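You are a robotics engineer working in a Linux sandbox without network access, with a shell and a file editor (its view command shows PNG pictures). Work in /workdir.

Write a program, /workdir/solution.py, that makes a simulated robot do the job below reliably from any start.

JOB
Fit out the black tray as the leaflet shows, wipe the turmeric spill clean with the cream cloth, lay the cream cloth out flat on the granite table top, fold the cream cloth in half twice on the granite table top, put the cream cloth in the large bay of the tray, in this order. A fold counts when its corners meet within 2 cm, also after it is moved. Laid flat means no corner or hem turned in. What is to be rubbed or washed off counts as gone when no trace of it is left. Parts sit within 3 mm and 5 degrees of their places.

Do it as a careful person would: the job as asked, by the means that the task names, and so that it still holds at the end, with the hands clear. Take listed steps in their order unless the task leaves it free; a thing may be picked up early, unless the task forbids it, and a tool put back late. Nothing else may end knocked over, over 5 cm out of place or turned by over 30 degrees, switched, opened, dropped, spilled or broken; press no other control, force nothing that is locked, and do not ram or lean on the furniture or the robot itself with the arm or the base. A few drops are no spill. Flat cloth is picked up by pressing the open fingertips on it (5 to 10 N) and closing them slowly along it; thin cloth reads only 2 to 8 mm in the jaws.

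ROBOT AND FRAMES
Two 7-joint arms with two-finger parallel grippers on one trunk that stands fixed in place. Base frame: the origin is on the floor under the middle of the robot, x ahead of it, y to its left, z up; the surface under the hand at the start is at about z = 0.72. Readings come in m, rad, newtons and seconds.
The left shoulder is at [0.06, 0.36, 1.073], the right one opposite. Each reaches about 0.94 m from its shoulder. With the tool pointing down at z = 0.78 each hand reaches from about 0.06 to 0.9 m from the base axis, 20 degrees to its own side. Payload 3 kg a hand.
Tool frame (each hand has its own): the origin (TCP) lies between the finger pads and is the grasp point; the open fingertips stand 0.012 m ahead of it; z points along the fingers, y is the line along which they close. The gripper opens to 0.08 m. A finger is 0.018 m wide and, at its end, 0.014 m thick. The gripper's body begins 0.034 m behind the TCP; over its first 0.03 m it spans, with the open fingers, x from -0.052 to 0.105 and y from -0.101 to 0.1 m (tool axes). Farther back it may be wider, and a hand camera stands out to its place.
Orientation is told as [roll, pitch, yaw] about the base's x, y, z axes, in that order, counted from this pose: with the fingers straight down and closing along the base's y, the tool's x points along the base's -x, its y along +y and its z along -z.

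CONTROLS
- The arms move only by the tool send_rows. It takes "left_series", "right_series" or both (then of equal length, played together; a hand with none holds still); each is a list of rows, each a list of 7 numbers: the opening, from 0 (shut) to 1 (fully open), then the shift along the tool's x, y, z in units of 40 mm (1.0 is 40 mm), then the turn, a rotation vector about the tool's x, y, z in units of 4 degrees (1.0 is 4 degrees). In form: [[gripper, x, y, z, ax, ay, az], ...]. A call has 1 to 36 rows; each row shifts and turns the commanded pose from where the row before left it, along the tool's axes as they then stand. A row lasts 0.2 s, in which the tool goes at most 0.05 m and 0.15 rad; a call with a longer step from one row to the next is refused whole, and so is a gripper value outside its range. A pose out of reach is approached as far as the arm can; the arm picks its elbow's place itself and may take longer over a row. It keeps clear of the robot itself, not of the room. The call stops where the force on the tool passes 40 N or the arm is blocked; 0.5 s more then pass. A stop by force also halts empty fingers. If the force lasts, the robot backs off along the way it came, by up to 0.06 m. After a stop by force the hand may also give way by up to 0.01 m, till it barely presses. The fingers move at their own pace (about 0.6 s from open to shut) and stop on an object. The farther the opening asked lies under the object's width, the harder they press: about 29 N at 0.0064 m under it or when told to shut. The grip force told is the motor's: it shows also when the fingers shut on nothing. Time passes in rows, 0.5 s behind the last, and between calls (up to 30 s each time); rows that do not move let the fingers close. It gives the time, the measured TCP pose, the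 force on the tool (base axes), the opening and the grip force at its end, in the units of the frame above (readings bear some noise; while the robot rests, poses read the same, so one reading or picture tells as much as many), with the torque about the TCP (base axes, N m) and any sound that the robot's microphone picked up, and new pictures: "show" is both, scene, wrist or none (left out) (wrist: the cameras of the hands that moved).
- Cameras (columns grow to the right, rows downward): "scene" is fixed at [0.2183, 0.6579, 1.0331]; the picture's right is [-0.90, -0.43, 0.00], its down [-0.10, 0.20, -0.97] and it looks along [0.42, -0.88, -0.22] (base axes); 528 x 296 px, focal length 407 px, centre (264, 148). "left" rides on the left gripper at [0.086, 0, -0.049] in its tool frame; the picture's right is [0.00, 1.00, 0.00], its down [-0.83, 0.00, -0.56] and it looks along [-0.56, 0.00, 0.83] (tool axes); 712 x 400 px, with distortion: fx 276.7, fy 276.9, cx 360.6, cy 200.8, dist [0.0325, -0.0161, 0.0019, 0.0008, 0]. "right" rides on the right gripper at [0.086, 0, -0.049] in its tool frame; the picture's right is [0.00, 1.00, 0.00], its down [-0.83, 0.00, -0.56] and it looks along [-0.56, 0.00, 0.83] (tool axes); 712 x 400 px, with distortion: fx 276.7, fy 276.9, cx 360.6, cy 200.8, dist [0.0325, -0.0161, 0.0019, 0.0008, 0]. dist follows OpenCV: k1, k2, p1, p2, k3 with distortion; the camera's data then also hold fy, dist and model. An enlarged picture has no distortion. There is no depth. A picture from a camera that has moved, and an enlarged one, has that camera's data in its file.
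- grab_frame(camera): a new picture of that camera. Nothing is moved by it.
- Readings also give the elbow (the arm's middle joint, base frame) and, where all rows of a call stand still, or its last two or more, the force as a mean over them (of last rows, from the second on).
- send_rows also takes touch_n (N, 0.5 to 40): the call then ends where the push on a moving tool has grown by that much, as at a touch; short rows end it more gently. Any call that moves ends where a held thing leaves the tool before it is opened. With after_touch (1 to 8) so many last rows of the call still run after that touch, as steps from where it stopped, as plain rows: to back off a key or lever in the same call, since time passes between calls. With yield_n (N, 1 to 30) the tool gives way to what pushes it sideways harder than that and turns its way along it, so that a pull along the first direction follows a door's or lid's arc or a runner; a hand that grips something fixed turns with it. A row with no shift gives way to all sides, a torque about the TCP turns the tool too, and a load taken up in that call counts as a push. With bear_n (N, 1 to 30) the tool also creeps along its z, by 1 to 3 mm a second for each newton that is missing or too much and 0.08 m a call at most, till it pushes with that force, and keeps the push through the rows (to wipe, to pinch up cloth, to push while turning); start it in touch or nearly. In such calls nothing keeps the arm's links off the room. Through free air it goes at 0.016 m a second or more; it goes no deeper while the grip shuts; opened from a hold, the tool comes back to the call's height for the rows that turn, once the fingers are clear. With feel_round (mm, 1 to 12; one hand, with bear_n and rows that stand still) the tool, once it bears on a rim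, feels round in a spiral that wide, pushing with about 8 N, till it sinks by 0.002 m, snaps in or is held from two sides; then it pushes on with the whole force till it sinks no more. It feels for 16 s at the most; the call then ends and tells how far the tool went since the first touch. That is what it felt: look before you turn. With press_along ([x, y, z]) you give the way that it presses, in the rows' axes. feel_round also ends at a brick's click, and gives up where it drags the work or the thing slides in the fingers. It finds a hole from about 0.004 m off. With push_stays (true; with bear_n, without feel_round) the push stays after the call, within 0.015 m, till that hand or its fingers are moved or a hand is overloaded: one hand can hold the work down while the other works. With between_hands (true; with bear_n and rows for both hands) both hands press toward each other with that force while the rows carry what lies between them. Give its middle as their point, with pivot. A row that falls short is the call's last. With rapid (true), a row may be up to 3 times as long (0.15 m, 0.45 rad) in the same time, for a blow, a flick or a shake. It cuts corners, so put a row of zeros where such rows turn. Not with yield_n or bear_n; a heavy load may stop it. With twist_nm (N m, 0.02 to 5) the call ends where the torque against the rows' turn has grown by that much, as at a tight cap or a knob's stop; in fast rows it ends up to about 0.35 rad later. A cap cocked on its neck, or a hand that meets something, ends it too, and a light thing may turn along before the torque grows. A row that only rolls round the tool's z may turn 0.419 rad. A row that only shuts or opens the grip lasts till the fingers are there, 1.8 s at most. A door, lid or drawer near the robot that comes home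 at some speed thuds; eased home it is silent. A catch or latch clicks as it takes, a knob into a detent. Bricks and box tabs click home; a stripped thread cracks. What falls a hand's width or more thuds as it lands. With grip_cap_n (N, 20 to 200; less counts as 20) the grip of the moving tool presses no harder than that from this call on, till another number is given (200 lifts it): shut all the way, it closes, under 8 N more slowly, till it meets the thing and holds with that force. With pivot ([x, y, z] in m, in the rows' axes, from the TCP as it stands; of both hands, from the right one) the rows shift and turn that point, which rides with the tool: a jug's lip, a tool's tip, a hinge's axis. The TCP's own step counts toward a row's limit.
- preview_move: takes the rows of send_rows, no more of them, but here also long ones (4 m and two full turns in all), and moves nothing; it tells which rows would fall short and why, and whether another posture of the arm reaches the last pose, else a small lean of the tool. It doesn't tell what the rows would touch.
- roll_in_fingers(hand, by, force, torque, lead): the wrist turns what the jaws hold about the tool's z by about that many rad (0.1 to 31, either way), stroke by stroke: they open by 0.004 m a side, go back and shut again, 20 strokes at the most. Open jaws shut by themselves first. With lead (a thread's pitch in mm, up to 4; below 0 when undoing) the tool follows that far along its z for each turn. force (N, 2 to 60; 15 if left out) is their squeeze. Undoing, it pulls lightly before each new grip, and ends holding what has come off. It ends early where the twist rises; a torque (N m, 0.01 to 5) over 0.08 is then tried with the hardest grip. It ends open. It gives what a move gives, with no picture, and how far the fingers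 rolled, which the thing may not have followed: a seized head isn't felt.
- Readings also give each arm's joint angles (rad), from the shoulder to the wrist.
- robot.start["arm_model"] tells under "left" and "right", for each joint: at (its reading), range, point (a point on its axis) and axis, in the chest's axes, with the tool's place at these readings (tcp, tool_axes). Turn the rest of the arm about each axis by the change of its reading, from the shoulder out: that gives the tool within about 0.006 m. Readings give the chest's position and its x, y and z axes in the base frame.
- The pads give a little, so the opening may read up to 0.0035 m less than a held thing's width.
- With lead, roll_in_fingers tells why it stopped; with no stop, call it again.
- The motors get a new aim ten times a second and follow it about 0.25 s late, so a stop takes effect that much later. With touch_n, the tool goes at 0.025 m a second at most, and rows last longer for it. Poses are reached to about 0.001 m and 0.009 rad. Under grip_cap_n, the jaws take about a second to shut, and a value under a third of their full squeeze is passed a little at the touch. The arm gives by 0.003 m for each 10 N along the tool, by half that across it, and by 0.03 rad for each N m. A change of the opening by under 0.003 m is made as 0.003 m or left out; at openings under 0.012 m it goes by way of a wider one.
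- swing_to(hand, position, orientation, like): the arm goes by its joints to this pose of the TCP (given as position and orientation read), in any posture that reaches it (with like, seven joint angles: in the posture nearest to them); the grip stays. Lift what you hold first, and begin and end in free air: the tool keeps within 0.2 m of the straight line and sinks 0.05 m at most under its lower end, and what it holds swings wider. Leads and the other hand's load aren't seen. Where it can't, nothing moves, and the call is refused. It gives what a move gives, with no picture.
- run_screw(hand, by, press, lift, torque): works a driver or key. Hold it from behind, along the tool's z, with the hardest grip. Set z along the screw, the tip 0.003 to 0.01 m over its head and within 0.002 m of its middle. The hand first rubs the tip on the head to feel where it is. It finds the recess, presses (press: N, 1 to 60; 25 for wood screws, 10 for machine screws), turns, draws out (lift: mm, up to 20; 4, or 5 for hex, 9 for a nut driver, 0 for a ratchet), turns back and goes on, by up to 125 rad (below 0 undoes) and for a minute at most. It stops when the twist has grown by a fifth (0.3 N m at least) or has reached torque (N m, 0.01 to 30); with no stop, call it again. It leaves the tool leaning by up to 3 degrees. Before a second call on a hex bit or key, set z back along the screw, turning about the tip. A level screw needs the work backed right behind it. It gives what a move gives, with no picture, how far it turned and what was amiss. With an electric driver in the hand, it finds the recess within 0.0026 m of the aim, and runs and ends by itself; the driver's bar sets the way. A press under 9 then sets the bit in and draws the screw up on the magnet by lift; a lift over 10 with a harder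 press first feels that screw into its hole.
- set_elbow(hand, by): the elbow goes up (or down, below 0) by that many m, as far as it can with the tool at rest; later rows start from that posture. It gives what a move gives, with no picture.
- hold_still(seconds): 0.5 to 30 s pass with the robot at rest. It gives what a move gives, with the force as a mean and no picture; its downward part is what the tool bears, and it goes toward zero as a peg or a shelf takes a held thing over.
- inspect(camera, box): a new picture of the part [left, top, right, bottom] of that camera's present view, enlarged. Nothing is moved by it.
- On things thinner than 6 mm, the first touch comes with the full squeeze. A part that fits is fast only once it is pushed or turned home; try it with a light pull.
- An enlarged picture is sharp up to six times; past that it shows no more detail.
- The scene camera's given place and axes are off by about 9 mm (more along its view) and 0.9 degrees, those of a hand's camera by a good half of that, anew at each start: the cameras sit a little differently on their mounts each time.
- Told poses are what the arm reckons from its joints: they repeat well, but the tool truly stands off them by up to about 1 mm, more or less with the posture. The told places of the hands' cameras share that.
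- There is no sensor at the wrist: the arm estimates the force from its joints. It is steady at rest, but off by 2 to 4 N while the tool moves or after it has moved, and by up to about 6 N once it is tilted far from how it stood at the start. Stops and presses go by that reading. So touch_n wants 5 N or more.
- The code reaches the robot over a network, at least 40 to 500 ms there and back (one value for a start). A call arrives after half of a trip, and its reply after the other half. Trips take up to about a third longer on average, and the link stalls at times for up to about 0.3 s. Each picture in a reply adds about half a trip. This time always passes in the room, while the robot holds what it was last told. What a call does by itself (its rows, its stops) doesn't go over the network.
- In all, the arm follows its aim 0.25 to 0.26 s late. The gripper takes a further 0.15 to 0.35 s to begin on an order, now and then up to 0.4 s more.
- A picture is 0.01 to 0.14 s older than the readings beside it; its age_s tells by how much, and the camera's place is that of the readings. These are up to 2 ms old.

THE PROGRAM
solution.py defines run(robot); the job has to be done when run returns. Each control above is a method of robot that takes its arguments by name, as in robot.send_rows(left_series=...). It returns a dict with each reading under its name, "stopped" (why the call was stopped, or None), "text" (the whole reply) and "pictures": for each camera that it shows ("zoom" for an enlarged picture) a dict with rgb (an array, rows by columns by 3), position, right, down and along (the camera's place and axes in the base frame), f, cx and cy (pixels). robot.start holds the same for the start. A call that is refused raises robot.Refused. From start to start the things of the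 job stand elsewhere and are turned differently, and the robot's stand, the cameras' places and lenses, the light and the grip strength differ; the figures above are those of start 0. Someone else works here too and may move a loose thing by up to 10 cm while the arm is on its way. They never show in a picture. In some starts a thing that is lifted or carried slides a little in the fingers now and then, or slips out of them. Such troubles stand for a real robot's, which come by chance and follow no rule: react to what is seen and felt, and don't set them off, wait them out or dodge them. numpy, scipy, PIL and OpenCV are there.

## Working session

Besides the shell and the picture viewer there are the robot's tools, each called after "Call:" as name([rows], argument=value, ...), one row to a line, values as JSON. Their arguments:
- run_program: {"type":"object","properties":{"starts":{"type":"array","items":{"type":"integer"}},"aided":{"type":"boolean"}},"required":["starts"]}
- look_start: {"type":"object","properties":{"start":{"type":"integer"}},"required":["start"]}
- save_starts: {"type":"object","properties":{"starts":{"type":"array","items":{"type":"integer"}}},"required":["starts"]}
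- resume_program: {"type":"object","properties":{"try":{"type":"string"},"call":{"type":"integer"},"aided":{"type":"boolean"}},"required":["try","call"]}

Start 0 reads:
time: 0.0
left_position: [0.6452, 0.1427, 1.0405]
left_orientation: [0.0, 0.0, 0.0]
left_contact_force: [0.0, 0.0, 0.0]
left_wrist_torque: [0.0, 0.0, 0.0]
left_grip_width: 0.08
left_finger_force: 0.1
left_joint angles: [0.272, 0.255, 0.091, 1.815, -0.026, 1.073, 0.372]
left_elbow: [0.211, 0.3102, 1.3581]
right_position: [0.4561, -0.2696, 1.021]
right_orientation: [0.0, 0.0, 0.0]
right_contact_force: [0.0, 0.0, 0.0]
right_wrist_torque: [0.0, 0.0, 0.0]
right_grip_width: 0.08
right_finger_force: 0.0
right_joint angles: [0.105, -0.368, 0.119, 2.594, 0.054, 0.915, 0.183]
right_elbow: [0.022, -0.354, 1.3971]
chest position: [-0.0001, -0.0001, 1.073]
chest axes: [[1.0, 0.0, 0.0], [0.0, 1.0, 0.0], [0.0, 0.0, 1.0]]
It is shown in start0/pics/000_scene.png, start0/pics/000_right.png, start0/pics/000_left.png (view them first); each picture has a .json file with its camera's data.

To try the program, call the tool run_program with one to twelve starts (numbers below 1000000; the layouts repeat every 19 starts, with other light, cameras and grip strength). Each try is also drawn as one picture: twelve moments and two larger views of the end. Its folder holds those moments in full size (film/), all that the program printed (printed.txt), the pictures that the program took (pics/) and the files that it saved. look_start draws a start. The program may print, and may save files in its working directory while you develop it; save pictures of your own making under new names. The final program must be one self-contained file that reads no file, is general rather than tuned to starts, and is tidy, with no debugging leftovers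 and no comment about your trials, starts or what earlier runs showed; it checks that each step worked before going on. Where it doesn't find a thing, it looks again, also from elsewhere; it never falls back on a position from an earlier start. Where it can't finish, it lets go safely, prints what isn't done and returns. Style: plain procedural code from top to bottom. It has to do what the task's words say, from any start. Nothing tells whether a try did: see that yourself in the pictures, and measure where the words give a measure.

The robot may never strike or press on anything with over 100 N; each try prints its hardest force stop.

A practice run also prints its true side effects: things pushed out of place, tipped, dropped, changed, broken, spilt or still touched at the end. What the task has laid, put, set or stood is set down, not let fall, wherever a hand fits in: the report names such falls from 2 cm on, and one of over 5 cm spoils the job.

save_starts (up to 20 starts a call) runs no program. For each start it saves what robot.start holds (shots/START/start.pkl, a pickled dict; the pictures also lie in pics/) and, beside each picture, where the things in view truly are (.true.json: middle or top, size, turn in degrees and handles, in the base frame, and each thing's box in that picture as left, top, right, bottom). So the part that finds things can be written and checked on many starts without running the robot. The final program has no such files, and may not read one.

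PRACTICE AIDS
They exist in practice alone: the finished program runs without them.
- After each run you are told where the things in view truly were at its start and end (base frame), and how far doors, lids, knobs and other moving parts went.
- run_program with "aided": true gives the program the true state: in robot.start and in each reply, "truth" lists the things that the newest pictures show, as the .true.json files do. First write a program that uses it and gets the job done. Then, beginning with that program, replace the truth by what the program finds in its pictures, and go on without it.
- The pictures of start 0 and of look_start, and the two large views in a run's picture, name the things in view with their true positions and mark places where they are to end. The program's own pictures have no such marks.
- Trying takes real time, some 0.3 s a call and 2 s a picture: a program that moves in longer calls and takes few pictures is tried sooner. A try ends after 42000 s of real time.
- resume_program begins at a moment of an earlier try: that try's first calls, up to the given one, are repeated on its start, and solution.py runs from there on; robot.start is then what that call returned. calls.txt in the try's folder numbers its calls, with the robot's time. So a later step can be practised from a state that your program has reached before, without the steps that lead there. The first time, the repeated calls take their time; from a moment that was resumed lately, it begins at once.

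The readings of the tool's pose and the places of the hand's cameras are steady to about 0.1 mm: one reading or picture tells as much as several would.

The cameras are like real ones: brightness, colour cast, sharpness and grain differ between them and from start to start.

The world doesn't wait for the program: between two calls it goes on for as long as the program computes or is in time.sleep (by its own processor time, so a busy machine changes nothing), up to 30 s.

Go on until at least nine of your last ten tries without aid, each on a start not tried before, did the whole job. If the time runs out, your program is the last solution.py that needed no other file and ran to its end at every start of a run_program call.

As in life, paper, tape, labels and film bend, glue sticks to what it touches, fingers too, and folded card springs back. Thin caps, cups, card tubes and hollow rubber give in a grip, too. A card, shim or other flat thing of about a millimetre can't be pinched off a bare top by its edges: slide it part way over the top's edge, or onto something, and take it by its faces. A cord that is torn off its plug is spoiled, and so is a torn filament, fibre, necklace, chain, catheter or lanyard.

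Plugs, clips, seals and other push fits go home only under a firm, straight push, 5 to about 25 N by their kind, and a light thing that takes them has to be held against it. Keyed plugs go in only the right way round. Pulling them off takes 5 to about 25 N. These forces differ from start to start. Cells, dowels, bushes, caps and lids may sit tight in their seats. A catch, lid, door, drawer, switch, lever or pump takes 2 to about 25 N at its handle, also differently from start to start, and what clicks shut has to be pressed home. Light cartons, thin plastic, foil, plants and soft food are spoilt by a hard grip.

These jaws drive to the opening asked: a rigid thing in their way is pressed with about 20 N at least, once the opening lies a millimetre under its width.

```bash
cd /workdir && ls -laR . | head -50 && cat start0/pics/*.json; nproc; free -g; python3 -c "import cv2, numpy, scipy; print(cv2.__version__, numpy.__version__, scipy.__version__)"
```

```text
.:
total 16
drwxr-xr-x  4 agent agent 4096 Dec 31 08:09 .
drwxr-xr-x 22 root  root  4096 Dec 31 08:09 ..
drwxr-xr-x  2 agent agent 4096 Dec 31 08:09 pics
drwxr-xr-x  3 agent agent 4096 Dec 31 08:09 start0

./pics:
total 8
drwxr-xr-x 2 agent agent 4096 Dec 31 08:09 .
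drwxr-xr-x 4 agent agent 4096 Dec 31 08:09 ..

./start0:
total 12
drwxr-xr-x 3 agent agent 4096 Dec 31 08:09 .
drwxr-xr-x 4 agent agent 4096 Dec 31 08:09 ..
drwxr-xr-x 2 agent agent 4096 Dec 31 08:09 pics

./start0/pics:
total 1172
drwxr-xr-x 2 agent agent   4096 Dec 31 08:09 .
drwxr-xr-x 3 agent agent   4096 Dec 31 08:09 ..
-rw-r--r-- 1 agent agent    273 Jan  1  1970 000_left.json
-rw-r--r-- 1 agent agent 463505 Jan  1  1970 000_left.png
-rw-r--r-- 1 agent agent    275 Jan  1  1970 000_right.json
-rw-r--r-- 1 agent agent 428539 Jan  1  1970 000_right.png
-rw-r--r-- 1 agent agent    199 Jan  1  1970 000_scene.json
-rw-r--r-- 1 agent agent 281406 Jan  1  1970 000_scene.png
{"position": [0.5594, 0.142, 1.0886], "right": [0.0007, 1.0, -0.0001], "down": [0.8264, -0.0005, 0.5631], "along": [0.5631, -0.0005, -0.8264], "f": 276.7, "cx": 360.6, "cy": 200.8, "fy": 276.9, "dist": [0.0325, -0.0161, 0.0019, 0.0008, 0], "model": "radial", "age_s": 0.04}{"position": [0.3706, -0.2704, 1.0702], "right": [0.001, 1.0, -0.0003], "down": [0.8266, -0.0007, 0.5627], "along": [0.5627, -0.0008, -0.8266], "f": 276.7, "cx": 360.6, "cy": 200.8, "fy": 276.9, "dist": [0.0325, -0.0161, 0.0019, 0.0008, 0], "model": "radial", "age_s": 0.031}{"position": [0.2183, 0.6579, 1.0331], "right": [-0.9008, -0.4341, 0.0], "down": [-0.0974, 0.2022, -0.9745], "along": [0.4231, -0.8779, -0.2245], "f": 406.6, "cx": 264.0, "cy": 148.0, "age_s": 0.075}2
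               total        used        free      shared  buff/cache   available
Mem:               3           0           3           0           0           3
Swap:              0           0           0
4.12.0 2.3.5 1.16.1
```

View /workdir/start0/pics/000_scene.png

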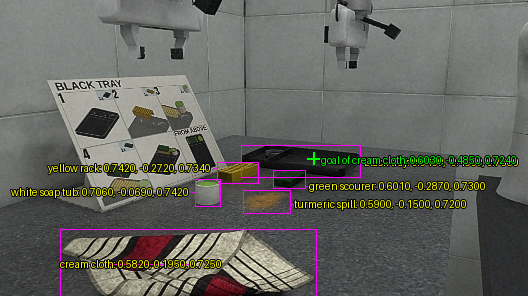

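View /workdir/start0/pics/000_right.png

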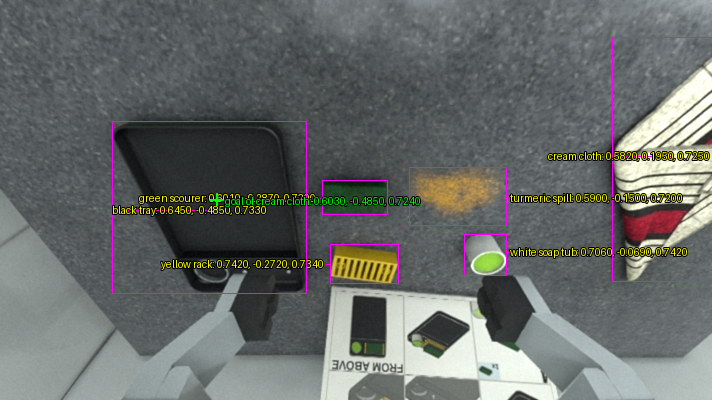

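View /workdir/start0/pics/000_left.png

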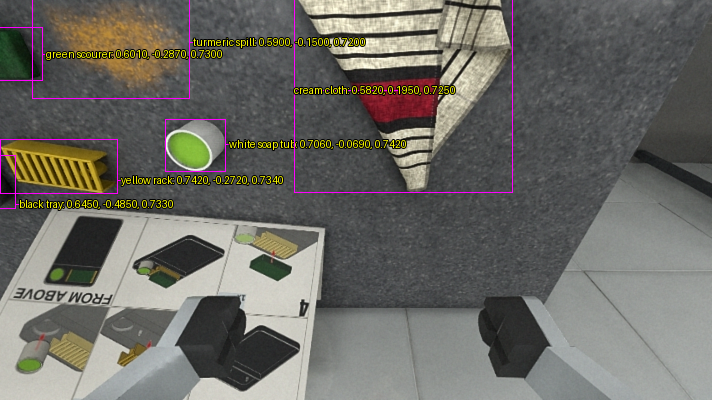

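Call:
save_starts(starts=[0,1,2,3,4,5,6,7,8,9,10,11,12,13,14,15,16,17,18])

```text
shots/0: start.pkl, pics/000_scene.true.json, pics/000_right.true.json, pics/000_left.true.json
shots/1: start.pkl, pics/000_scene.true.json, pics/000_right.true.json, pics/000_left.true.json
shots/2: start.pkl, pics/000_scene.true.json, pics/000_right.true.json, pics/000_left.true.json
shots/3: start.pkl, pics/000_scene.true.json, pics/000_right.true.json, pics/000_left.true.json
shots/4: start.pkl, pics/000_scene.true.json, pics/000_right.true.json, pics/000_left.true.json
shots/5: start.pkl, pics/000_scene.true.json, pics/000_right.true.json, pics/000_left.true.json
shots/6: start.pkl, pics/000_scene.true.json, pics/000_right.true.json, pics/000_left.true.json
shots/7: start.pkl, pics/000_scene.true.json, pics/000_right.true.json, pics/000_left.true.json
shots/8: start.pkl, pics/000_scene.true.json, pics/000_right.true.json, pics/000_left.true.json
shots/9: start.pkl, pics/000_scene.true.json, pics/000_right.true.json, pics/000_left.true.json
shots/10: start.pkl, pics/000_scene.true.json, pics/000_right.true.json, pics/000_left.true.json
shots/11: start.pkl, pics/000_scene.true.json, pics/000_right.true.json, pics/000_left.true.json
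shots/12: start.pkl, pics/000_scene.true.json, pics/000_right.true.json, pics/000_left.true.json
shots/13: start.pkl, pics/000_scene.true.json, pics/000_right.true.json, pics/000_left.true.json
shots/14: start.pkl, pics/000_scene.true.json, pics/000_right.true.json, pics/000_left.true.json
shots/15: start.pkl, pics/000_scene.true.json, pics/000_right.true.json, pics/000_left.true.json
shots/16: start.pkl, pics/000_scene.true.json, pics/000_right.true.json, pics/000_left.true.json
shots/17: start.pkl, pics/000_scene.true.json, pics/000_right.true.json, pics/000_left.true.json
shots/18: start.pkl, pics/000_scene.true.json, pics/000_right.true.json, pics/000_left.true.json
```

```bash
cd /workdir && ls shots/0 shots/0/pics && cat shots/0/pics/000_scene.true.json && echo && cat shots/0/pics/000_right.true.json && python3 -c "
import pickle
s=pickle.load(open('shots/0/start.pkl','rb'))
for k,v in s.items():
    if k=='pictures':
        for c,p in v.items(): print(c,{a:(b if a!='rgb' else b.shape) for a,b in p.items()})
    else: print(k,v)
"; pip list 2>/dev/null
```

```text
shots/0:
pics
start.pkl

shots/0/pics:
000_left.json
000_left.png
000_left.true.json
000_right.json
000_right.png
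000_right.true.json
000_scene.json
000_scene.png
000_scene.true.json
{"time_s": 0.0, "things": [{"name": "yellow rack", "centre": [0.742, -0.272, 0.734], "size": [0.11, 0.052, 0.028], "yaw": -100.0, "tilt": 0, "foot_top_z": [0.72, 0.748], "box": [217, 162, 258, 183]}, {"name": "white soap tub", "centre": [0.706, -0.069, 0.742], "size": [0.052, 0.052, 0.044], "yaw": -57.0, "tilt": 0, "foot_top_z": [0.72, 0.764], "box": [195, 179, 220, 206]}, {"name": "green scourer", "centre": [0.601, -0.287, 0.73], "size": [0.095, 0.05, 0.02], "yaw": 88.0, "tilt": 0, "foot_top_z": [0.72, 0.74], "box": [273, 170, 305, 188]}, {"name": "cream cloth", "centre": [0.582, 0.195, 0.725], "corners": [[0.781, 0.213, 0.731], [0.618, 0.308, 0.726], [0.382, 0.143, 0.724], [0.516, 0.065, 0.729]], "top_z": 0.749, "own_corners": [[0.594, 0.227, 0.725], [0.382, 0.143, 0.724], [0.515, 0.233, 0.722], [0.785, 0.244, 0.721]], "lies_open": 0.57, "box": [60, 229, 316, 296]}, {"name": "turmeric spill", "centre": [0.59, -0.15, 0.72], "size": [0.18, 0.15, 0.001], "yaw": -90.0, "tilt": 0, "foot_top_z": [0.72, 0.721], "box": [243, 190, 290, 213]}, {"name": "granite table top", "top": [0.65, -0.15, 0.72], "size": [1.34, 0.85], "yaw": -90.0}, {"name": "large bay of the tray", "top": [0.603, -0.485, 0.724], "size": [0.202, 0.229], "yaw": -90.0}, {"name": "black tray", "centre": [0.645, -0.485, 0.733], "size": [0.21, 0.32, 0.026], "yaw": -90.0, "tilt": 0, "foot_top_z": [0.72, 0.746], "box": [241, 145, 360, 177]}]}
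{"time_s": 0.0, "things": [{"name": "yellow rack", "centre": [0.742, -0.272, 0.734], "size": [0.11, 0.052, 0.028], "yaw": -100.0, "tilt": 0, "foot_top_z": [0.72, 0.748], "box": [330, 244, 398, 283]}, {"name": "white soap tub", "centre": [0.706, -0.069, 0.742], "size": [0.052, 0.052, 0.044], "yaw": -57.0, "tilt": 0, "foot_top_z": [0.72, 0.764], "box": [464, 234, 506, 275]}, {"name": "green scourer", "centre": [0.601, -0.287, 0.73], "size": [0.095, 0.05, 0.02], "yaw": 88.0, "tilt": 0, "foot_top_z": [0.72, 0.74], "box": [322, 180, 387, 214]}, {"name": "cream cloth", "centre": [0.582, 0.195, 0.725], "corners": [[0.781, 0.213, 0.731], [0.618, 0.308, 0.726], [0.382, 0.143, 0.724], [0.516, 0.065, 0.729]], "top_z": 0.749, "own_corners": [[0.594, 0.227, 0.725], [0.382, 0.143, 0.724], [0.515, 0.233, 0.722], [0.785, 0.244, 0.721]], "lies_open": 0.57, "box": [612, 37, 735, 281]}, {"name": "turmeric spill", "centre": [0.59, -0.15, 0.72], "size": [0.18, 0.15, 0.001], "yaw": -90.0, "tilt": 0, "foot_top_z": [0.72, 0.721], "box": [409, 167, 506, 225]}, {"name": "granite table top", "top": [0.65, -0.15, 0.72], "size": [1.34, 0.85], "yaw": -90.0}, {"name": "large bay of the tray", "top": [0.603, -0.485, 0.724], "size": [0.202, 0.229], "yaw": -90.0}, {"name": "black tray", "centre": [0.645, -0.485, 0.733], "size": [0.21, 0.32, 0.026], "yaw": -90.0, "tilt": 0, "foot_top_z": [0.72, 0.746], "box": [112, 121, 306, 293]}]}stopped None
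text time: 0.0
left_position: [0.6452, 0.1427, 1.0405]
left_orientation: [0.0, 0.0, 0.0]
left_contact_force: [0.0, 0.0, 0.0]
left_wrist_torque: [0.0, 0.0, 0.0]
left_grip_width: 0.08
left_finger_force: 0.1
left_joint angles: [0.272, 0.255, 0.091, 1.815, -0.026, 1.073, 0.372]
left_elbow: [0.211, 0.3102, 1.3581]
right_position: [0.4561, -0.2696, 1.021]
right_orientation: [0.0, 0.0, 0.0]
right_contact_force: [0.0, 0.0, 0.0]
right_wrist_torque: [0.0, 0.0, 0.0]
right_grip_width: 0.08
right_finger_force: 0.0
right_joint angles: [0.105, -0.368, 0.119, 2.594, 0.054, 0.915, 0.183]
right_elbow: [0.022, -0.354, 1.3971]
chest position: [-0.0001, -0.0001, 1.073]
chest axes: [[1.0, 0.0, 0.0], [0.0, 1.0, 0.0], [0.0, 0.0, 1.0]]
time 0.0
left_position [0.6452, 0.1427, 1.0405]
left_orientation [0.0, 0.0, 0.0]
left_contact_force [0.0, 0.0, 0.0]
left_wrist_torque [0.0, 0.0, 0.0]
left_grip_width 0.08
left_finger_force 0.1
left_joint angles [0.272, 0.255, 0.091, 1.815, -0.026, 1.073, 0.372]
left_elbow [0.211, 0.3102, 1.3581]
right_position [0.4561, -0.2696, 1.021]
right_orientation [0.0, 0.0, 0.0]
right_contact_force [0.0, 0.0, 0.0]
right_wrist_torque [0.0, 0.0, 0.0]
right_grip_width 0.08
right_finger_force 0.0
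right_joint angles [0.105, -0.368, 0.119, 2.594, 0.054, 0.915, 0.183]
right_elbow [0.022, -0.354, 1.3971]
chest position [-0.0001, -0.0001, 1.073]
chest axes [[1.0, 0.0, 0.0], [0.0, 1.0, 0.0], [0.0, 0.0, 1.0]]
scene {'position': array([0.2183, 0.6579, 1.0331]), 'right': array([-0.9008, -0.4341,  0.    ]), 'down': array([-0.0974,  0.2022, -0.9745]), 'along': array([ 0.4231, -0.8779, -0.2245]), 'f': 406.6, 'cx': 264.0, 'cy': 148.0, 'age_s': 0.075, 'rgb': (296, 528, 3)}
right {'position': array([ 0.3706, -0.2704,  1.0702]), 'right': array([ 1.e-03,  1.e+00, -3.e-04]), 'down': array([ 8.266e-01, -7.000e-04,  5.627e-01]), 'along': array([ 5.627e-01, -8.000e-04, -8.266e-01]), 'f': 276.7, 'cx': 360.6, 'cy': 200.8, 'fy': 276.9, 'dist': array([ 0.0325, -0.0161,  0.0019,  0.0008,  0.    ]), 'model': 'radial', 'age_s': 0.031, 'rgb': (400, 712, 3)}
left {'position': array([0.5594, 0.142 , 1.0886]), 'right': array([ 7.e-04,  1.e+00, -1.e-04]), 'down': array([ 8.264e-01, -5.000e-04,  5.631e-01]), 'along': array([ 5.631e-01, -5.000e-04, -8.264e-01]), 'f': 276.7, 'cx': 360.6, 'cy': 200.8, 'fy': 276.9, 'dist': array([ 0.0325, -0.0161,  0.0019,  0.0008,  0.    ]), 'model': 'radial', 'age_s': 0.04, 'rgb': (400, 712, 3)}
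arm_model {'left': {'at': [0.27279, 0.25482, 0.09006, 1.81444, -0.02583, 1.07285, 0.37263], 'range': [[-2.86234, 2.86234], [-1.72788, 1.72788], [-2.86234, 2.86234], [0.10472, 3.03687], [-2.86234, 2.86234], [-0.57596, 3.12414], [-3.64774, 2.07694]], 'point': [[0.06, 0.36, 0.0], [0.06, 0.36, 0.0], [0.1367, 0.3385, 0.3058], [0.2113, 0.31, 0.2851], [0.5631, 0.1748, 0.1743], [0.5631, 0.1748, 0.1743], [0.6451, 0.1428, 0.0674]], 'axis': [[0.0, 0.0, -1.0], [0.2695, 0.963, 0.0], [-0.2428, 0.0679, -0.9677], [0.3522, 0.9356, -0.0227], [-0.8186, 0.3197, 0.4772], [0.3638, 0.9315, 0.0], [-0.0004, 0.0001, 1.0]], 'slides': [False, False, False, False, False, False, False], 'tcp': [0.6451, 0.1428, -0.0326], 'tool_axes': [[-1.0, -0.0002, -0.0004], [-0.0002, 1.0, -0.0001], [0.0004, -0.0001, -1.0]]}, 'right': {'at': [0.10437, -0.36826, 0.11921, 2.59426, 0.05393, 0.91403, 0.18274], 'range': [[-2.86234, 2.86234], [-1.72788, 1.72788], [-2.86234, 2.86234], [0.10472, 3.03687], [-2.86234, 2.86234], [-0.57596, 3.12414], [-3.64774, 2.07694]], 'point': [[0.06, -0.36, 0.0], [0.06, -0.36, 0.0], [-0.0531, -0.3719, 0.2948], [0.0218, -0.3541, 0.3243], [0.3695, -0.2853, 0.1551], [0.3695, -0.2853, 0.1551], [0.4561, -0.2694, 0.048]], 'axis': [[0.0, 0.0, 1.0], [-0.1043, 0.9945, 0.0], [-0.358, -0.0375, 0.933], [-0.2139, 0.9759, -0.0428], [0.7787, 0.1439, -0.6106], [-0.1818, 0.9833, -0.0001], [-0.0001, -0.0001, -1.0]], 'slides': [False, False, False, False, False, False, False], 'tcp': [0.456, -0.2694, -0.052], 'tool_axes': [[-1.0, -0.0001, 0.0001], [-0.0001, 1.0, -0.0001], [-0.0001, -0.0001, -1.0]]}}
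```

```bash
cd /workdir && mkdir -p dev view && cat > dev/mont.py <<'E'
import cv2, numpy as np, sys
def mont(files, cols, out, scale=1.0, labels=None):
    ims=[]
    for i,f in enumerate(files):
        im=cv2.imread(f) if isinstance(f,str) else f.copy()
        if scale!=1: im=cv2.resize(im,None,fx=scale,fy=scale,interpolation=cv2.INTER_AREA if scale<1 else cv2.INTER_CUBIC)
        if labels is not None: cv2.putText(im,str(labels[i]),(4,16),0,0.55,(0,255,255),2)
        ims.append(im)
    h=max(i.shape[0] for i in ims); w=max(i.shape[1] for i in ims)
    rows=(len(ims)+cols-1)//cols
    M=np.zeros((rows*h,cols*w,3),np.uint8)
    for i,im in enumerate(ims):
        M[i//cols*h:i//cols*h+im.shape[0], i%cols*w:i%cols*w+im.shape[1]]=im
    cv2.imwrite(out,M)
if __name__=='__main__':
    mont(sys.argv[4:],int(sys.argv[2]),sys.argv[1],float(sys.argv[3]),[f.split('/')[-1][:-4] for f in sys.argv[4:]])
E
python3 -c "
import sys; sys.path.insert(0,'dev')
from mont import mont
mont([f'shots/{i}/pics/000_scene.png' for i in range(12)],3,'view/a.png',1,range(12))
mont([f'shots/{i}/pics/000_scene.png' for i in range(12,19)],3,'view/b.png',1,range(12,19))
"
```

```text
(no output)
```

View /workdir/view/a.png

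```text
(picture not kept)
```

View /workdir/view/b.png

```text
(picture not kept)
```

```bash
cd /workdir && cat > dev/tab.py <<'E'
import json,pickle,sys,numpy as np
for i in map(int,sys.argv[1:]):
    T={}
    for c in ('scene','left','right'):
        for t in json.load(open(f'shots/{i}/pics/000_{c}.true.json'))['things']: T[t['name']]=t
    s=pickle.load(open(f'shots/{i}/start.pkl','rb'))
    print(i,'L',s['left_position'],s['left_orientation'],'R',s['right_position'],s['right_orientation'],'chest',s['chest position'], 'f',s['pictures']['left']['f'],s['pictures']['right']['f'],s['pictures']['left']['rgb'].shape)
    for n,t in T.items():
        if n=='cream cloth': print('   ',n,t['centre'],t['own_corners'],t['lies_open'],t['top_z'])
        else: print('   ',n,t.get('centre',t.get('top')),t['size'],t['yaw'])
E
python3 dev/tab.py $(seq 0 18)
python3 -c "
import sys; sys.path.insert(0,'dev')
from mont import mont
mont([f'shots/{i}/pics/000_left.png' for i in range(12)],3,'view/a.png',.75,range(12))
mont([f'shots/{i}/pics/000_right.png' for i in range(12)],3,'view/b.png',.75,range(12))
"
```

```text
0 L [0.6452, 0.1427, 1.0405] [0.0, 0.0, 0.0] R [0.4561, -0.2696, 1.021] [0.0, 0.0, 0.0] chest [-0.0001, -0.0001, 1.073] f 276.7 276.7 (400, 712, 3)
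    yellow rack [0.742, -0.272, 0.734] [0.11, 0.052, 0.028] -100.0
    white soap tub [0.706, -0.069, 0.742] [0.052, 0.052, 0.044] -57.0
    green scourer [0.601, -0.287, 0.73] [0.095, 0.05, 0.02] 88.0
    cream cloth [0.582, 0.195, 0.725] [[0.594, 0.227, 0.725], [0.382, 0.143, 0.724], [0.515, 0.233, 0.722], [0.785, 0.244, 0.721]] 0.57 0.749
    turmeric spill [0.59, -0.15, 0.72] [0.18, 0.15, 0.001] -90.0
    granite table top [0.65, -0.15, 0.72] [1.34, 0.85] -90.0
    large bay of the tray [0.603, -0.485, 0.724] [0.202, 0.229] -90.0
    black tray [0.645, -0.485, 0.733] [0.21, 0.32, 0.026] -90.0
1 L [0.4892, 0.1715, 0.9944] [0.0, 0.0, 0.0] R [0.5212, -0.2573, 0.9571] [0.0, 0.0, 0.0] chest [-0.0, 0.0, 1.073] f 276.7 276.7 (400, 712, 3)
    yellow rack [0.654, -0.241, 0.734] [0.11, 0.052, 0.028] 118.0
    white soap tub [0.707, 0.032, 0.742] [0.052, 0.052, 0.044] -92.0
    green scourer [0.743, -0.107, 0.73] [0.095, 0.05, 0.02] -44.0
    cream cloth [0.601, 0.231, 0.725] [[0.607, 0.264, 0.725], [0.416, 0.141, 0.724], [0.528, 0.255, 0.722], [0.79, 0.32, 0.721]] 0.57 0.749
    turmeric spill [0.59, -0.1, 0.72] [0.18, 0.15, 0.001] -90.0
    granite table top [0.65, -0.1, 0.72] [1.34, 0.85] -90.0
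    large bay of the tray [0.602, -0.435, 0.724] [0.202, 0.229] -90.0
    black tray [0.645, -0.435, 0.733] [0.21, 0.32, 0.026] -90.0
2 L [0.5615, 0.3438, 1.0481] [0.0, 0.0, 0.0] R [0.5289, -0.1284, 0.9904] [0.0, 0.0, 0.0] chest [-0.0, -0.0001, 1.073] f 276.7 276.7 (400, 712, 3)
    yellow rack [0.761, 0.063, 0.734] [0.11, 0.052, 0.028] 108.0
    white soap tub [0.686, 0.175, 0.742] [0.052, 0.052, 0.044] -104.0
    green scourer [0.632, -0.002, 0.73] [0.095, 0.05, 0.02] -79.0
    cream cloth [0.642, 0.349, 0.725] [[0.645, 0.381, 0.724], [0.47, 0.236, 0.724], [0.566, 0.363, 0.722], [0.818, 0.461, 0.721]] 0.57 0.749
    turmeric spill [0.59, 0.05, 0.72] [0.18, 0.15, 0.001] -90.0
    granite table top [0.65, 0.05, 0.72] [1.34, 0.85] -90.0
    large bay of the tray [0.602, -0.285, 0.724] [0.202, 0.229] -90.0
    black tray [0.645, -0.285, 0.733] [0.21, 0.32, 0.026] -90.0
3 L [0.5747, 0.2116, 1.025] [0.0, 0.0, 0.0] R [0.5231, -0.3001, 1.0282] [0.0, 0.0, 0.0] chest [-0.0001, 0.0001, 1.0731] f 276.7 276.7 (400, 712, 3)
    yellow rack [0.659, -0.189, 0.734] [0.11, 0.052, 0.028] -89.0
    white soap tub [0.586, -0.081, 0.742] [0.052, 0.052, 0.044] 144.0
    green scourer [0.732, -0.041, 0.73] [0.095, 0.05, 0.02] -5.0
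    cream cloth [0.632, 0.263, 0.725] [[0.646, 0.295, 0.725], [0.431, 0.216, 0.724], [0.567, 0.303, 0.722], [0.837, 0.307, 0.721]] 0.57 0.749
    turmeric spill [0.64, -0.05, 0.72] [0.18, 0.15, 0.001] -90.0
    granite table top [0.7, -0.05, 0.72] [1.34, 0.85] -90.0
    large bay of the tray [0.652, -0.385, 0.724] [0.202, 0.229] -90.0
    black tray [0.695, -0.385, 0.733] [0.21, 0.32, 0.026] -90.0
4 L [0.5582, 0.1599, 0.9738] [0.0, 0.0, 0.0] R [0.5104, -0.2435, 0.9853] [0.0, 0.0, 0.0] chest [0.0, 0.0002, 1.0731] f 276.7 276.7 (400, 712, 3)
    yellow rack [0.673, -0.198, 0.734] [0.11, 0.052, 0.028] -48.0
    white soap tub [0.771, -0.067, 0.742] [0.052, 0.052, 0.044] 74.0
    green scourer [0.572, -0.03, 0.73] [0.095, 0.05, 0.02] 109.0
    cream cloth [0.604, 0.242, 0.725] [[0.595, 0.276, 0.725], [0.472, 0.083, 0.724], [0.528, 0.234, 0.722], [0.74, 0.4, 0.721]] 0.56 0.749
    turmeric spill [0.59, -0.1, 0.72] [0.18, 0.15, 0.001] -90.0
    granite table top [0.65, -0.1, 0.72] [1.34, 0.85] -90.0
    large bay of the tray [0.602, -0.435, 0.724] [0.202, 0.229] -90.0
    black tray [0.645, -0.435, 0.733] [0.21, 0.32, 0.026] -90.0
5 L [0.4856, 0.2108, 1.0613] [0.0, 0.0, 0.0] R [0.5931, -0.3263, 1.0349] [0.0, 0.0, -0.002] chest [-0.0, -0.0001, 1.0731] f 276.7 276.7 (400, 712, 3)
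    yellow rack [0.586, -0.119, 0.734] [0.11, 0.052, 0.028] 1.0
    white soap tub [0.559, 0.0, 0.742] [0.052, 0.052, 0.044] -94.0
    green scourer [0.778, -0.011, 0.73] [0.095, 0.05, 0.02] -40.0
    cream cloth [0.642, 0.249, 0.725] [[0.645, 0.281, 0.724], [0.47, 0.136, 0.724], [0.566, 0.263, 0.722], [0.818, 0.361, 0.721]] 0.57 0.749
    turmeric spill [0.59, -0.05, 0.72] [0.18, 0.15, 0.001] -90.0
    granite table top [0.65, -0.05, 0.72] [1.34, 0.85] -90.0
    large bay of the tray [0.602, -0.385, 0.724] [0.202, 0.229] -90.0
    black tray [0.645, -0.385, 0.733] [0.21, 0.32, 0.026] -90.0
6 L [0.5511, 0.1509, 0.9883] [0.0, 0.0, -0.002] R [0.4937, -0.2622, 1.0068] [-0.002, 0.002, 0.002] chest [-0.0, 0.0001, 1.073] f 276.7 276.7 (400, 712, 3)
    yellow rack [0.657, -0.221, 0.734] [0.11, 0.052, 0.028] 53.0
    white soap tub [0.827, -0.237, 0.742] [0.052, 0.052, 0.044] -45.0
    green scourer [0.822, -0.022, 0.73] [0.095, 0.05, 0.02] 19.0
    cream cloth [0.68, 0.24, 0.725] [[0.683, 0.274, 0.725], [0.503, 0.134, 0.724], [0.606, 0.258, 0.722], [0.862, 0.343, 0.721]] 0.57 0.749
    turmeric spill [0.64, -0.1, 0.72] [0.18, 0.15, 0.001] -90.0
    granite table top [0.7, -0.1, 0.72] [1.34, 0.85] -90.0
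    large bay of the tray [0.652, -0.435, 0.724] [0.202, 0.229] -90.0
    black tray [0.695, -0.435, 0.733] [0.21, 0.32, 0.026] -90.0
7 L [0.6286, 0.2601, 1.0603] [0.0, 0.0, 0.0] R [0.6136, -0.26, 1.0048] [0.0, 0.0, -0.002] chest [-0.0002, -0.0001, 1.0731] f 276.7 276.7 (400, 712, 3)
    yellow rack [0.624, -0.198, 0.734] [0.11, 0.052, 0.028] 25.0
    white soap tub [0.537, -0.059, 0.742] [0.052, 0.052, 0.044] -44.0
    green scourer [0.724, -0.085, 0.73] [0.095, 0.05, 0.02] -25.0
    cream cloth [0.584, 0.253, 0.725] [[0.577, 0.286, 0.725], [0.443, 0.102, 0.724], [0.507, 0.249, 0.722], [0.728, 0.404, 0.721]] 0.57 0.749
    turmeric spill [0.59, -0.05, 0.72] [0.18, 0.15, 0.001] -90.0
    granite table top [0.65, -0.05, 0.72] [1.34, 0.85] -90.0
    large bay of the tray [0.602, -0.385, 0.724] [0.202, 0.229] -90.0
    black tray [0.645, -0.385, 0.733] [0.21, 0.32, 0.026] -90.0
    leaflet [0.948, -0.038, 0.853] [0.42, 0.193, 0.265] -86.0
8 L [0.6254, 0.2914, 0.9917] [0.0, -0.002, 0.0] R [0.4608, -0.2853, 1.0651] [0.003, 0.0, -0.002] chest [-0.0001, 0.0002, 1.0731] f 276.7 276.7 (400, 712, 3)
    yellow rack [0.683, -0.105, 0.734] [0.11, 0.052, 0.028] -8.0
    white soap tub [0.539, -0.117, 0.742] [0.052, 0.052, 0.044] -111.0
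    green scourer [0.669, 0.026, 0.73] [0.095, 0.05, 0.02] -128.0
    cream cloth [0.625, 0.265, 0.725] [[0.62, 0.299, 0.725], [0.47, 0.128, 0.724], [0.548, 0.269, 0.722], [0.784, 0.399, 0.721]] 0.57 0.749
    turmeric spill [0.59, -0.05, 0.72] [0.18, 0.15, 0.001] -90.0
    granite table top [0.65, -0.05, 0.72] [1.34, 0.85] -90.0
    large bay of the tray [0.602, -0.385, 0.724] [0.202, 0.229] -90.0
    black tray [0.645, -0.385, 0.733] [0.21, 0.32, 0.026] -90.0
9 L [0.5012, 0.2171, 0.9673] [0.0, 0.0, -0.002] R [0.6013, -0.2139, 1.0501] [0.0, 0.0, 0.0] chest [-0.0001, -0.0002, 1.073] f 276.7 276.7 (400, 712, 3)
    yellow rack [0.764, -0.051, 0.734] [0.11, 0.052, 0.028] -150.0
    white soap tub [0.719, 0.069, 0.742] [0.052, 0.052, 0.044] -18.0
    green scourer [0.646, -0.054, 0.73] [0.095, 0.05, 0.02] 107.0
    cream cloth [0.594, 0.332, 0.725] [[0.589, 0.366, 0.725], [0.445, 0.19, 0.724], [0.517, 0.333, 0.722], [0.747, 0.475, 0.721]] 0.57 0.749
    turmeric spill [0.59, 0.0, 0.72] [0.18, 0.15, 0.001] -90.0
    granite table top [0.65, 0.0, 0.72] [1.34, 0.85] -90.0
    large bay of the tray [0.602, -0.335, 0.724] [0.202, 0.229] -90.0
    black tray [0.645, -0.335, 0.733] [0.21, 0.32, 0.026] -90.0
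10 L [0.5276, 0.2391, 1.0057] [0.0, 0.0, 0.0] R [0.5836, -0.2471, 0.9673] [0.0, 0.0, 0.0] chest [0.0001, -0.0001, 1.0731] f 276.7 276.7 (400, 712, 3)
    yellow rack [0.644, -0.091, 0.734] [0.11, 0.052, 0.028] 133.0
    white soap tub [0.616, 0.062, 0.742] [0.052, 0.052, 0.044] -44.0
    green scourer [0.769, 0.146, 0.73] [0.095, 0.05, 0.02] 97.0
    cream cloth [0.653, 0.419, 0.725] [[0.667, 0.45, 0.725], [0.451, 0.379, 0.724], [0.588, 0.46, 0.722], [0.858, 0.459, 0.721]] 0.57 0.749
    turmeric spill [0.64, 0.05, 0.72] [0.18, 0.15, 0.001] -90.0
    granite table top [0.7, 0.05, 0.72] [1.34, 0.85] -90.0
    large bay of the tray [0.653, -0.285, 0.724] [0.202, 0.229] -90.0
    black tray [0.695, -0.285, 0.733] [0.21, 0.32, 0.026] -90.0
11 L [0.571, 0.293, 1.059] [0.0, 0.0, -0.002] R [0.5992, -0.2028, 1.0597] [0.0, 0.0, 0.002] chest [0.0002, 0.0001, 1.073] f 276.7 276.7 (400, 712, 3)
    yellow rack [0.655, -0.15, 0.734] [0.11, 0.052, 0.028] -13.0
    white soap tub [0.747, 0.047, 0.742] [0.052, 0.052, 0.044] -155.0
    green scourer [0.648, 0.036, 0.73] [0.095, 0.05, 0.02] 119.0
    cream cloth [0.581, 0.282, 0.725] [[0.576, 0.316, 0.725], [0.432, 0.141, 0.724], [0.504, 0.284, 0.722], [0.736, 0.422, 0.721]] 0.56 0.749
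    turmeric spill [0.59, 0.0, 0.72] [0.18, 0.15, 0.001] -90.0
    granite table top [0.65, 0.0, 0.72] [1.34, 0.85] -90.0
    large bay of the tray [0.602, -0.335, 0.724] [0.202, 0.229] -90.0
    black tray [0.645, -0.335, 0.733] [0.21, 0.32, 0.026] -90.0
12 L [0.4678, 0.2197, 1.0355] [0.002, 0.0, -0.002] R [0.501, -0.2557, 1.0262] [0.0, 0.0, -0.002] chest [0.0001, 0.0001, 1.0729] f 276.7 276.7 (400, 712, 3)
    yellow rack [0.523, 0.012, 0.734] [0.11, 0.052, 0.028] 83.0
    white soap tub [0.745, 0.041, 0.742] [0.052, 0.052, 0.044] -77.0
    green scourer [0.618, -0.127, 0.73] [0.095, 0.05, 0.02] 161.0
    cream cloth [0.638, 0.311, 0.725] [[0.637, 0.345, 0.725], [0.47, 0.191, 0.724], [0.562, 0.322, 0.722], [0.81, 0.428, 0.721]] 0.57 0.749
    turmeric spill [0.59, -0.05, 0.72] [0.18, 0.15, 0.001] -90.0
    granite table top [0.65, -0.05, 0.72] [1.34, 0.85] -90.0
    large bay of the tray [0.602, -0.385, 0.724] [0.202, 0.229] -90.0
    black tray [0.645, -0.385, 0.733] [0.21, 0.32, 0.026] -90.0
13 L [0.5604, 0.2211, 0.973] [0.0, 0.0, -0.004] R [0.6281, -0.2757, 0.9732] [0.0, 0.0, 0.0] chest [-0.0, 0.0, 1.073] f 276.7 276.7 (400, 712, 3)
    yellow rack [0.587, 0.029, 0.734] [0.11, 0.052, 0.028] -69.0
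    white soap tub [0.837, 0.151, 0.742] [0.052, 0.052, 0.044] -99.0
    green scourer [0.741, -0.135, 0.73] [0.095, 0.05, 0.02] -85.0
    cream cloth [0.656, 0.339, 0.725] [[0.664, 0.372, 0.725], [0.464, 0.264, 0.724], [0.585, 0.369, 0.722], [0.852, 0.411, 0.721]] 0.57 0.749
    turmeric spill [0.64, 0.0, 0.72] [0.18, 0.15, 0.001] -90.0
    granite table top [0.7, 0.0, 0.72] [1.34, 0.85] -90.0
    large bay of the tray [0.652, -0.335, 0.724] [0.202, 0.229] -90.0
    black tray [0.695, -0.335, 0.733] [0.21, 0.32, 0.026] -90.0
14 L [0.49, 0.2118, 1.0421] [0.0, 0.003, -0.002] R [0.6638, -0.2146, 0.9583] [0.0, 0.0, 0.0] chest [0.0, -0.0, 1.073] f 276.7 276.7 (400, 712, 3)
    yellow rack [0.742, -0.099, 0.734] [0.11, 0.052, 0.028] -135.0
    white soap tub [0.631, 0.007, 0.742] [0.052, 0.052, 0.044] 142.0
    green scourer [0.696, 0.139, 0.73] [0.095, 0.05, 0.02] 46.0
    cream cloth [0.62, 0.365, 0.725] [[0.616, 0.398, 0.725], [0.469, 0.225, 0.724], [0.544, 0.367, 0.722], [0.777, 0.502, 0.721]] 0.56 0.749
    turmeric spill [0.59, 0.05, 0.72] [0.18, 0.15, 0.001] -90.0
    granite table top [0.65, 0.05, 0.72] [1.34, 0.85] -90.0
    large bay of the tray [0.603, -0.285, 0.724] [0.202, 0.229] -90.0
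    black tray [0.645, -0.285, 0.733] [0.21, 0.32, 0.026] -90.0
    leaflet [0.916, 0.123, 0.853] [0.42, 0.193, 0.265] -90.0
15 L [0.5665, 0.2019, 1.051] [0.0, 0.0, 0.0] R [0.5247, -0.214, 1.009] [0.0, 0.0, 0.0] chest [-0.0002, -0.0002, 1.073] f 276.7 276.7 (400, 712, 3)
    yellow rack [0.791, -0.035, 0.734] [0.11, 0.052, 0.028] 85.0
    white soap tub [0.738, 0.125, 0.742] [0.052, 0.052, 0.044] -113.0
    green scourer [0.633, -0.111, 0.73] [0.095, 0.05, 0.02] 153.0
    cream cloth [0.634, 0.313, 0.725] [[0.633, 0.348, 0.725], [0.47, 0.189, 0.724], [0.558, 0.323, 0.722], [0.803, 0.436, 0.721]] 0.57 0.749
    turmeric spill [0.59, -0.05, 0.72] [0.18, 0.15, 0.001] -90.0
    granite table top [0.65, -0.05, 0.72] [1.34, 0.85] -90.0
    large bay of the tray [0.602, -0.385, 0.724] [0.202, 0.229] -90.0
    black tray [0.645, -0.385, 0.733] [0.21, 0.32, 0.026] -90.0
16 L [0.6012, 0.3304, 1.0508] [0.0, 0.0, 0.0] R [0.5672, -0.2114, 0.9861] [0.0, 0.0, 0.0] chest [0.0001, -0.0, 1.073] f 276.7 276.7 (400, 712, 3)
    yellow rack [0.682, -0.094, 0.734] [0.11, 0.052, 0.028] -116.0
    white soap tub [0.694, 0.186, 0.742] [0.052, 0.052, 0.044] -79.0
    green scourer [0.617, 0.11, 0.73] [0.095, 0.05, 0.02] 97.0
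    cream cloth [0.634, 0.366, 0.725] [[0.636, 0.4, 0.725], [0.461, 0.253, 0.724], [0.559, 0.381, 0.722], [0.812, 0.476, 0.721]] 0.56 0.749
    turmeric spill [0.59, 0.05, 0.72] [0.18, 0.15, 0.001] -90.0
    granite table top [0.65, 0.05, 0.72] [1.34, 0.85] -90.0
    large bay of the tray [0.603, -0.285, 0.724] [0.202, 0.229] -90.0
    black tray [0.645, -0.285, 0.733] [0.21, 0.32, 0.026] -90.0
17 L [0.5588, 0.1918, 0.961] [0.0, 0.0, -0.002] R [0.6251, -0.2492, 1.0271] [-0.002, 0.002, -0.002] chest [0.0, -0.0, 1.0731] f 276.7 276.7 (400, 712, 3)
    yellow rack [0.64, -0.149, 0.734] [0.11, 0.052, 0.028] -113.0
    white soap tub [0.628, 0.026, 0.742] [0.052, 0.052, 0.044] -90.0
    green scourer [0.712, 0.002, 0.73] [0.095, 0.05, 0.02] 104.0
    cream cloth [0.606, 0.27, 0.725] [[0.609, 0.304, 0.725], [0.431, 0.162, 0.724], [0.531, 0.287, 0.722], [0.786, 0.375, 0.721]] 0.56 0.749
    turmeric spill [0.59, -0.05, 0.72] [0.18, 0.15, 0.001] -90.0
    granite table top [0.65, -0.05, 0.72] [1.34, 0.85] -90.0
    large bay of the tray [0.602, -0.385, 0.724] [0.202, 0.229] -90.0
    black tray [0.645, -0.385, 0.733] [0.21, 0.32, 0.026] -90.0
    leaflet [0.895, -0.011, 0.853] [0.42, 0.193, 0.265] -90.0
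18 L [0.6094, 0.2087, 0.9867] [0.0, 0.0, -0.001] R [0.53, -0.2219, 0.9915] [0.0, 0.0, 0.0] chest [0.0001, -0.0, 1.0732] f 276.7 276.7 (400, 712, 3)
    yellow rack [0.69, -0.14, 0.734] [0.11, 0.052, 0.028] -123.0
    white soap tub [0.747, 0.043, 0.742] [0.052, 0.052, 0.044] -96.0
    green scourer [0.813, -0.139, 0.73] [0.095, 0.05, 0.02] -1.0
    cream cloth [0.659, 0.281, 0.725] [[0.667, 0.314, 0.725], [0.468, 0.203, 0.724], [0.588, 0.31, 0.722], [0.854, 0.356, 0.721]] 0.57 0.749
    turmeric spill [0.64, -0.05, 0.72] [0.18, 0.15, 0.001] -90.0
    granite table top [0.7, -0.05, 0.72] [1.34, 0.85] -90.0
    large bay of the tray [0.652, -0.385, 0.724] [0.202, 0.229] -90.0
    black tray [0.695, -0.385, 0.733] [0.21, 0.32, 0.026] -90.0
```

View /workdir/view/a.png

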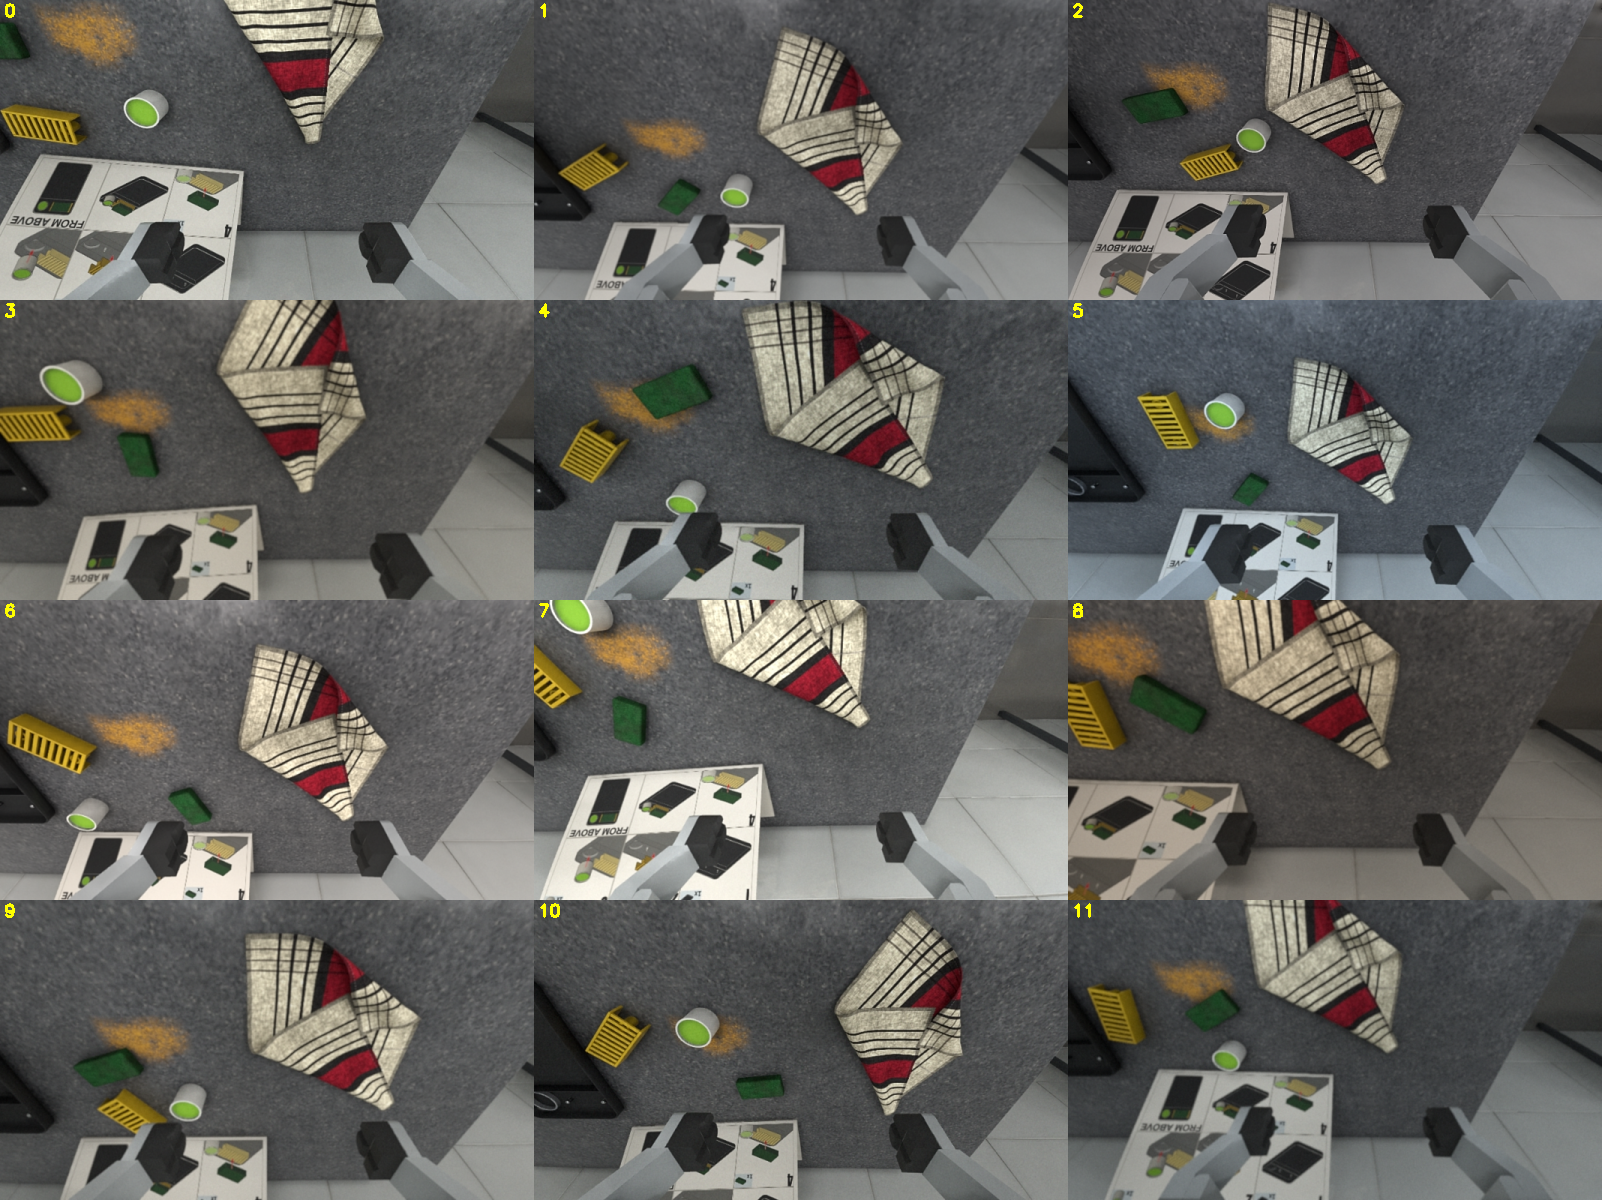

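```bash
cd /workdir && cat > dev/lib0.py <<'E'
import numpy as np, cv2, pickle, time
from scipy.spatial.transform import Rotation as Rot
R0=np.diag([-1.,1,-1])
S={}
def ori(yaw=0,pitch=0,roll=0):
    return Rot.from_euler('xyz',[roll,pitch,yaw]).as_matrix()@R0
def note(r):
    S['r']=r
    return r
def pose(h):
    r=S['r']
    return np.array(r[h+'_position']),Rot.from_euler('xyz',r[h+'_orientation']).as_matrix()@R0
def rows_to(p,R,p1,R1,g,n):
    rv=Rot.from_matrix(R.T@R1).as_rotvec()/n
    d=(np.array(p1)-p)/n
    out=[]
    for i in range(n):
        out.append([float(g),*map(float,R.T@d/0.04),*map(float,np.degrees(rv)/4)])
        R=R@Rot.from_rotvec(rv).as_matrix()
    return out
def nrows(p,R,p1,R1,step):
    return max(1,int(np.ceil(max(np.linalg.norm(np.array(p1)-p)/step,Rot.from_matrix(R.T@R1).magnitude()/0.14))))
def go(h,p1=None,R1=None,g=None,step=0.045,**kw):
    p,R=pose(h)
    p1=p if p1 is None else p1
    R1=R if R1 is None else R1
    if g is not None: S['g'+h]=g
    rows=rows_to(p,R,p1,R1,S['g'+h],nrows(p,R,p1,R1,step))
    for i in range(0,len(rows),36):
        r=note(S['robot'].send_rows(**{h+'_series':rows[i:i+36]},**kw))
        if r['stopped']: print('STOP',r['stopped']); break
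    return r
def begin(robot):
    S['robot']=robot; note(robot.start)
    for h in ('left','right'): S['g'+h]=1.0 if robot.start[h+'_finger_force']<5 else 0
def snap(cam,name):
    r=S['robot'].grab_frame(camera=cam)
    pickle.dump((r,S['r']),open(name+'.pkl','wb'))
    return r
def truth(r,T=None):
    T={} if T is None else T
    t=r.get('truth')
    if isinstance(t,dict): t=t.get('things',t)
    for x in t or []: T[x['name']]=x
    return T
E
cat > dev/e1.py <<'E'
def run(robot):
    begin(robot)
    print(robot.start.get('truth'))
    r=robot.inspect(camera='scene',box=[40,70,230,215])
    print(r.keys(), r['text'])
    r=go('right',[0.55,-0.15,0.97],ori(0,-0.6))
    print(r['text'])
    r=snap('right','leaf'); print(r.keys(), r['text'], r.get('truth'))
    r=go('right',[0.66,-0.15,0.95],ori(0,-0.55))
    snap('right','leaf2')
    for b in ([130,40,370,200],[350,40,590,200],[130,180,370,340],[350,180,590,340]):
        robot.inspect(camera='right',box=b)
    go('right',[0.6,-0.485,0.95],ori(0,0))
    go('right',[0.62,-0.485,0.95],ori(0,0.55))
    snap('right','tray')
    go('right',[0.73,-0.485,0.82],ori(0,0.0))
    snap('right','tray2')
    robot.inspect(camera='right',box=[150,100,560,330])
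    go('right',[0.70,-0.27,0.83],ori(0,0.0))
    snap('right','rack')
    robot.inspect(camera='right',box=[200,120,520,300])
    go('left',[0.62,0.2,1.0],ori(0,0.55))
    snap('left','cloth')
    r=robot.inspect(camera='left',box=[200,0,520,400])
    print(r['text']); print({k:(v if k!='rgb' else v.shape) for k,v in r['pictures']['zoom'].items()})
E
cat dev/lib0.py dev/e1.py > solution.py
```

```text
(no output)
```

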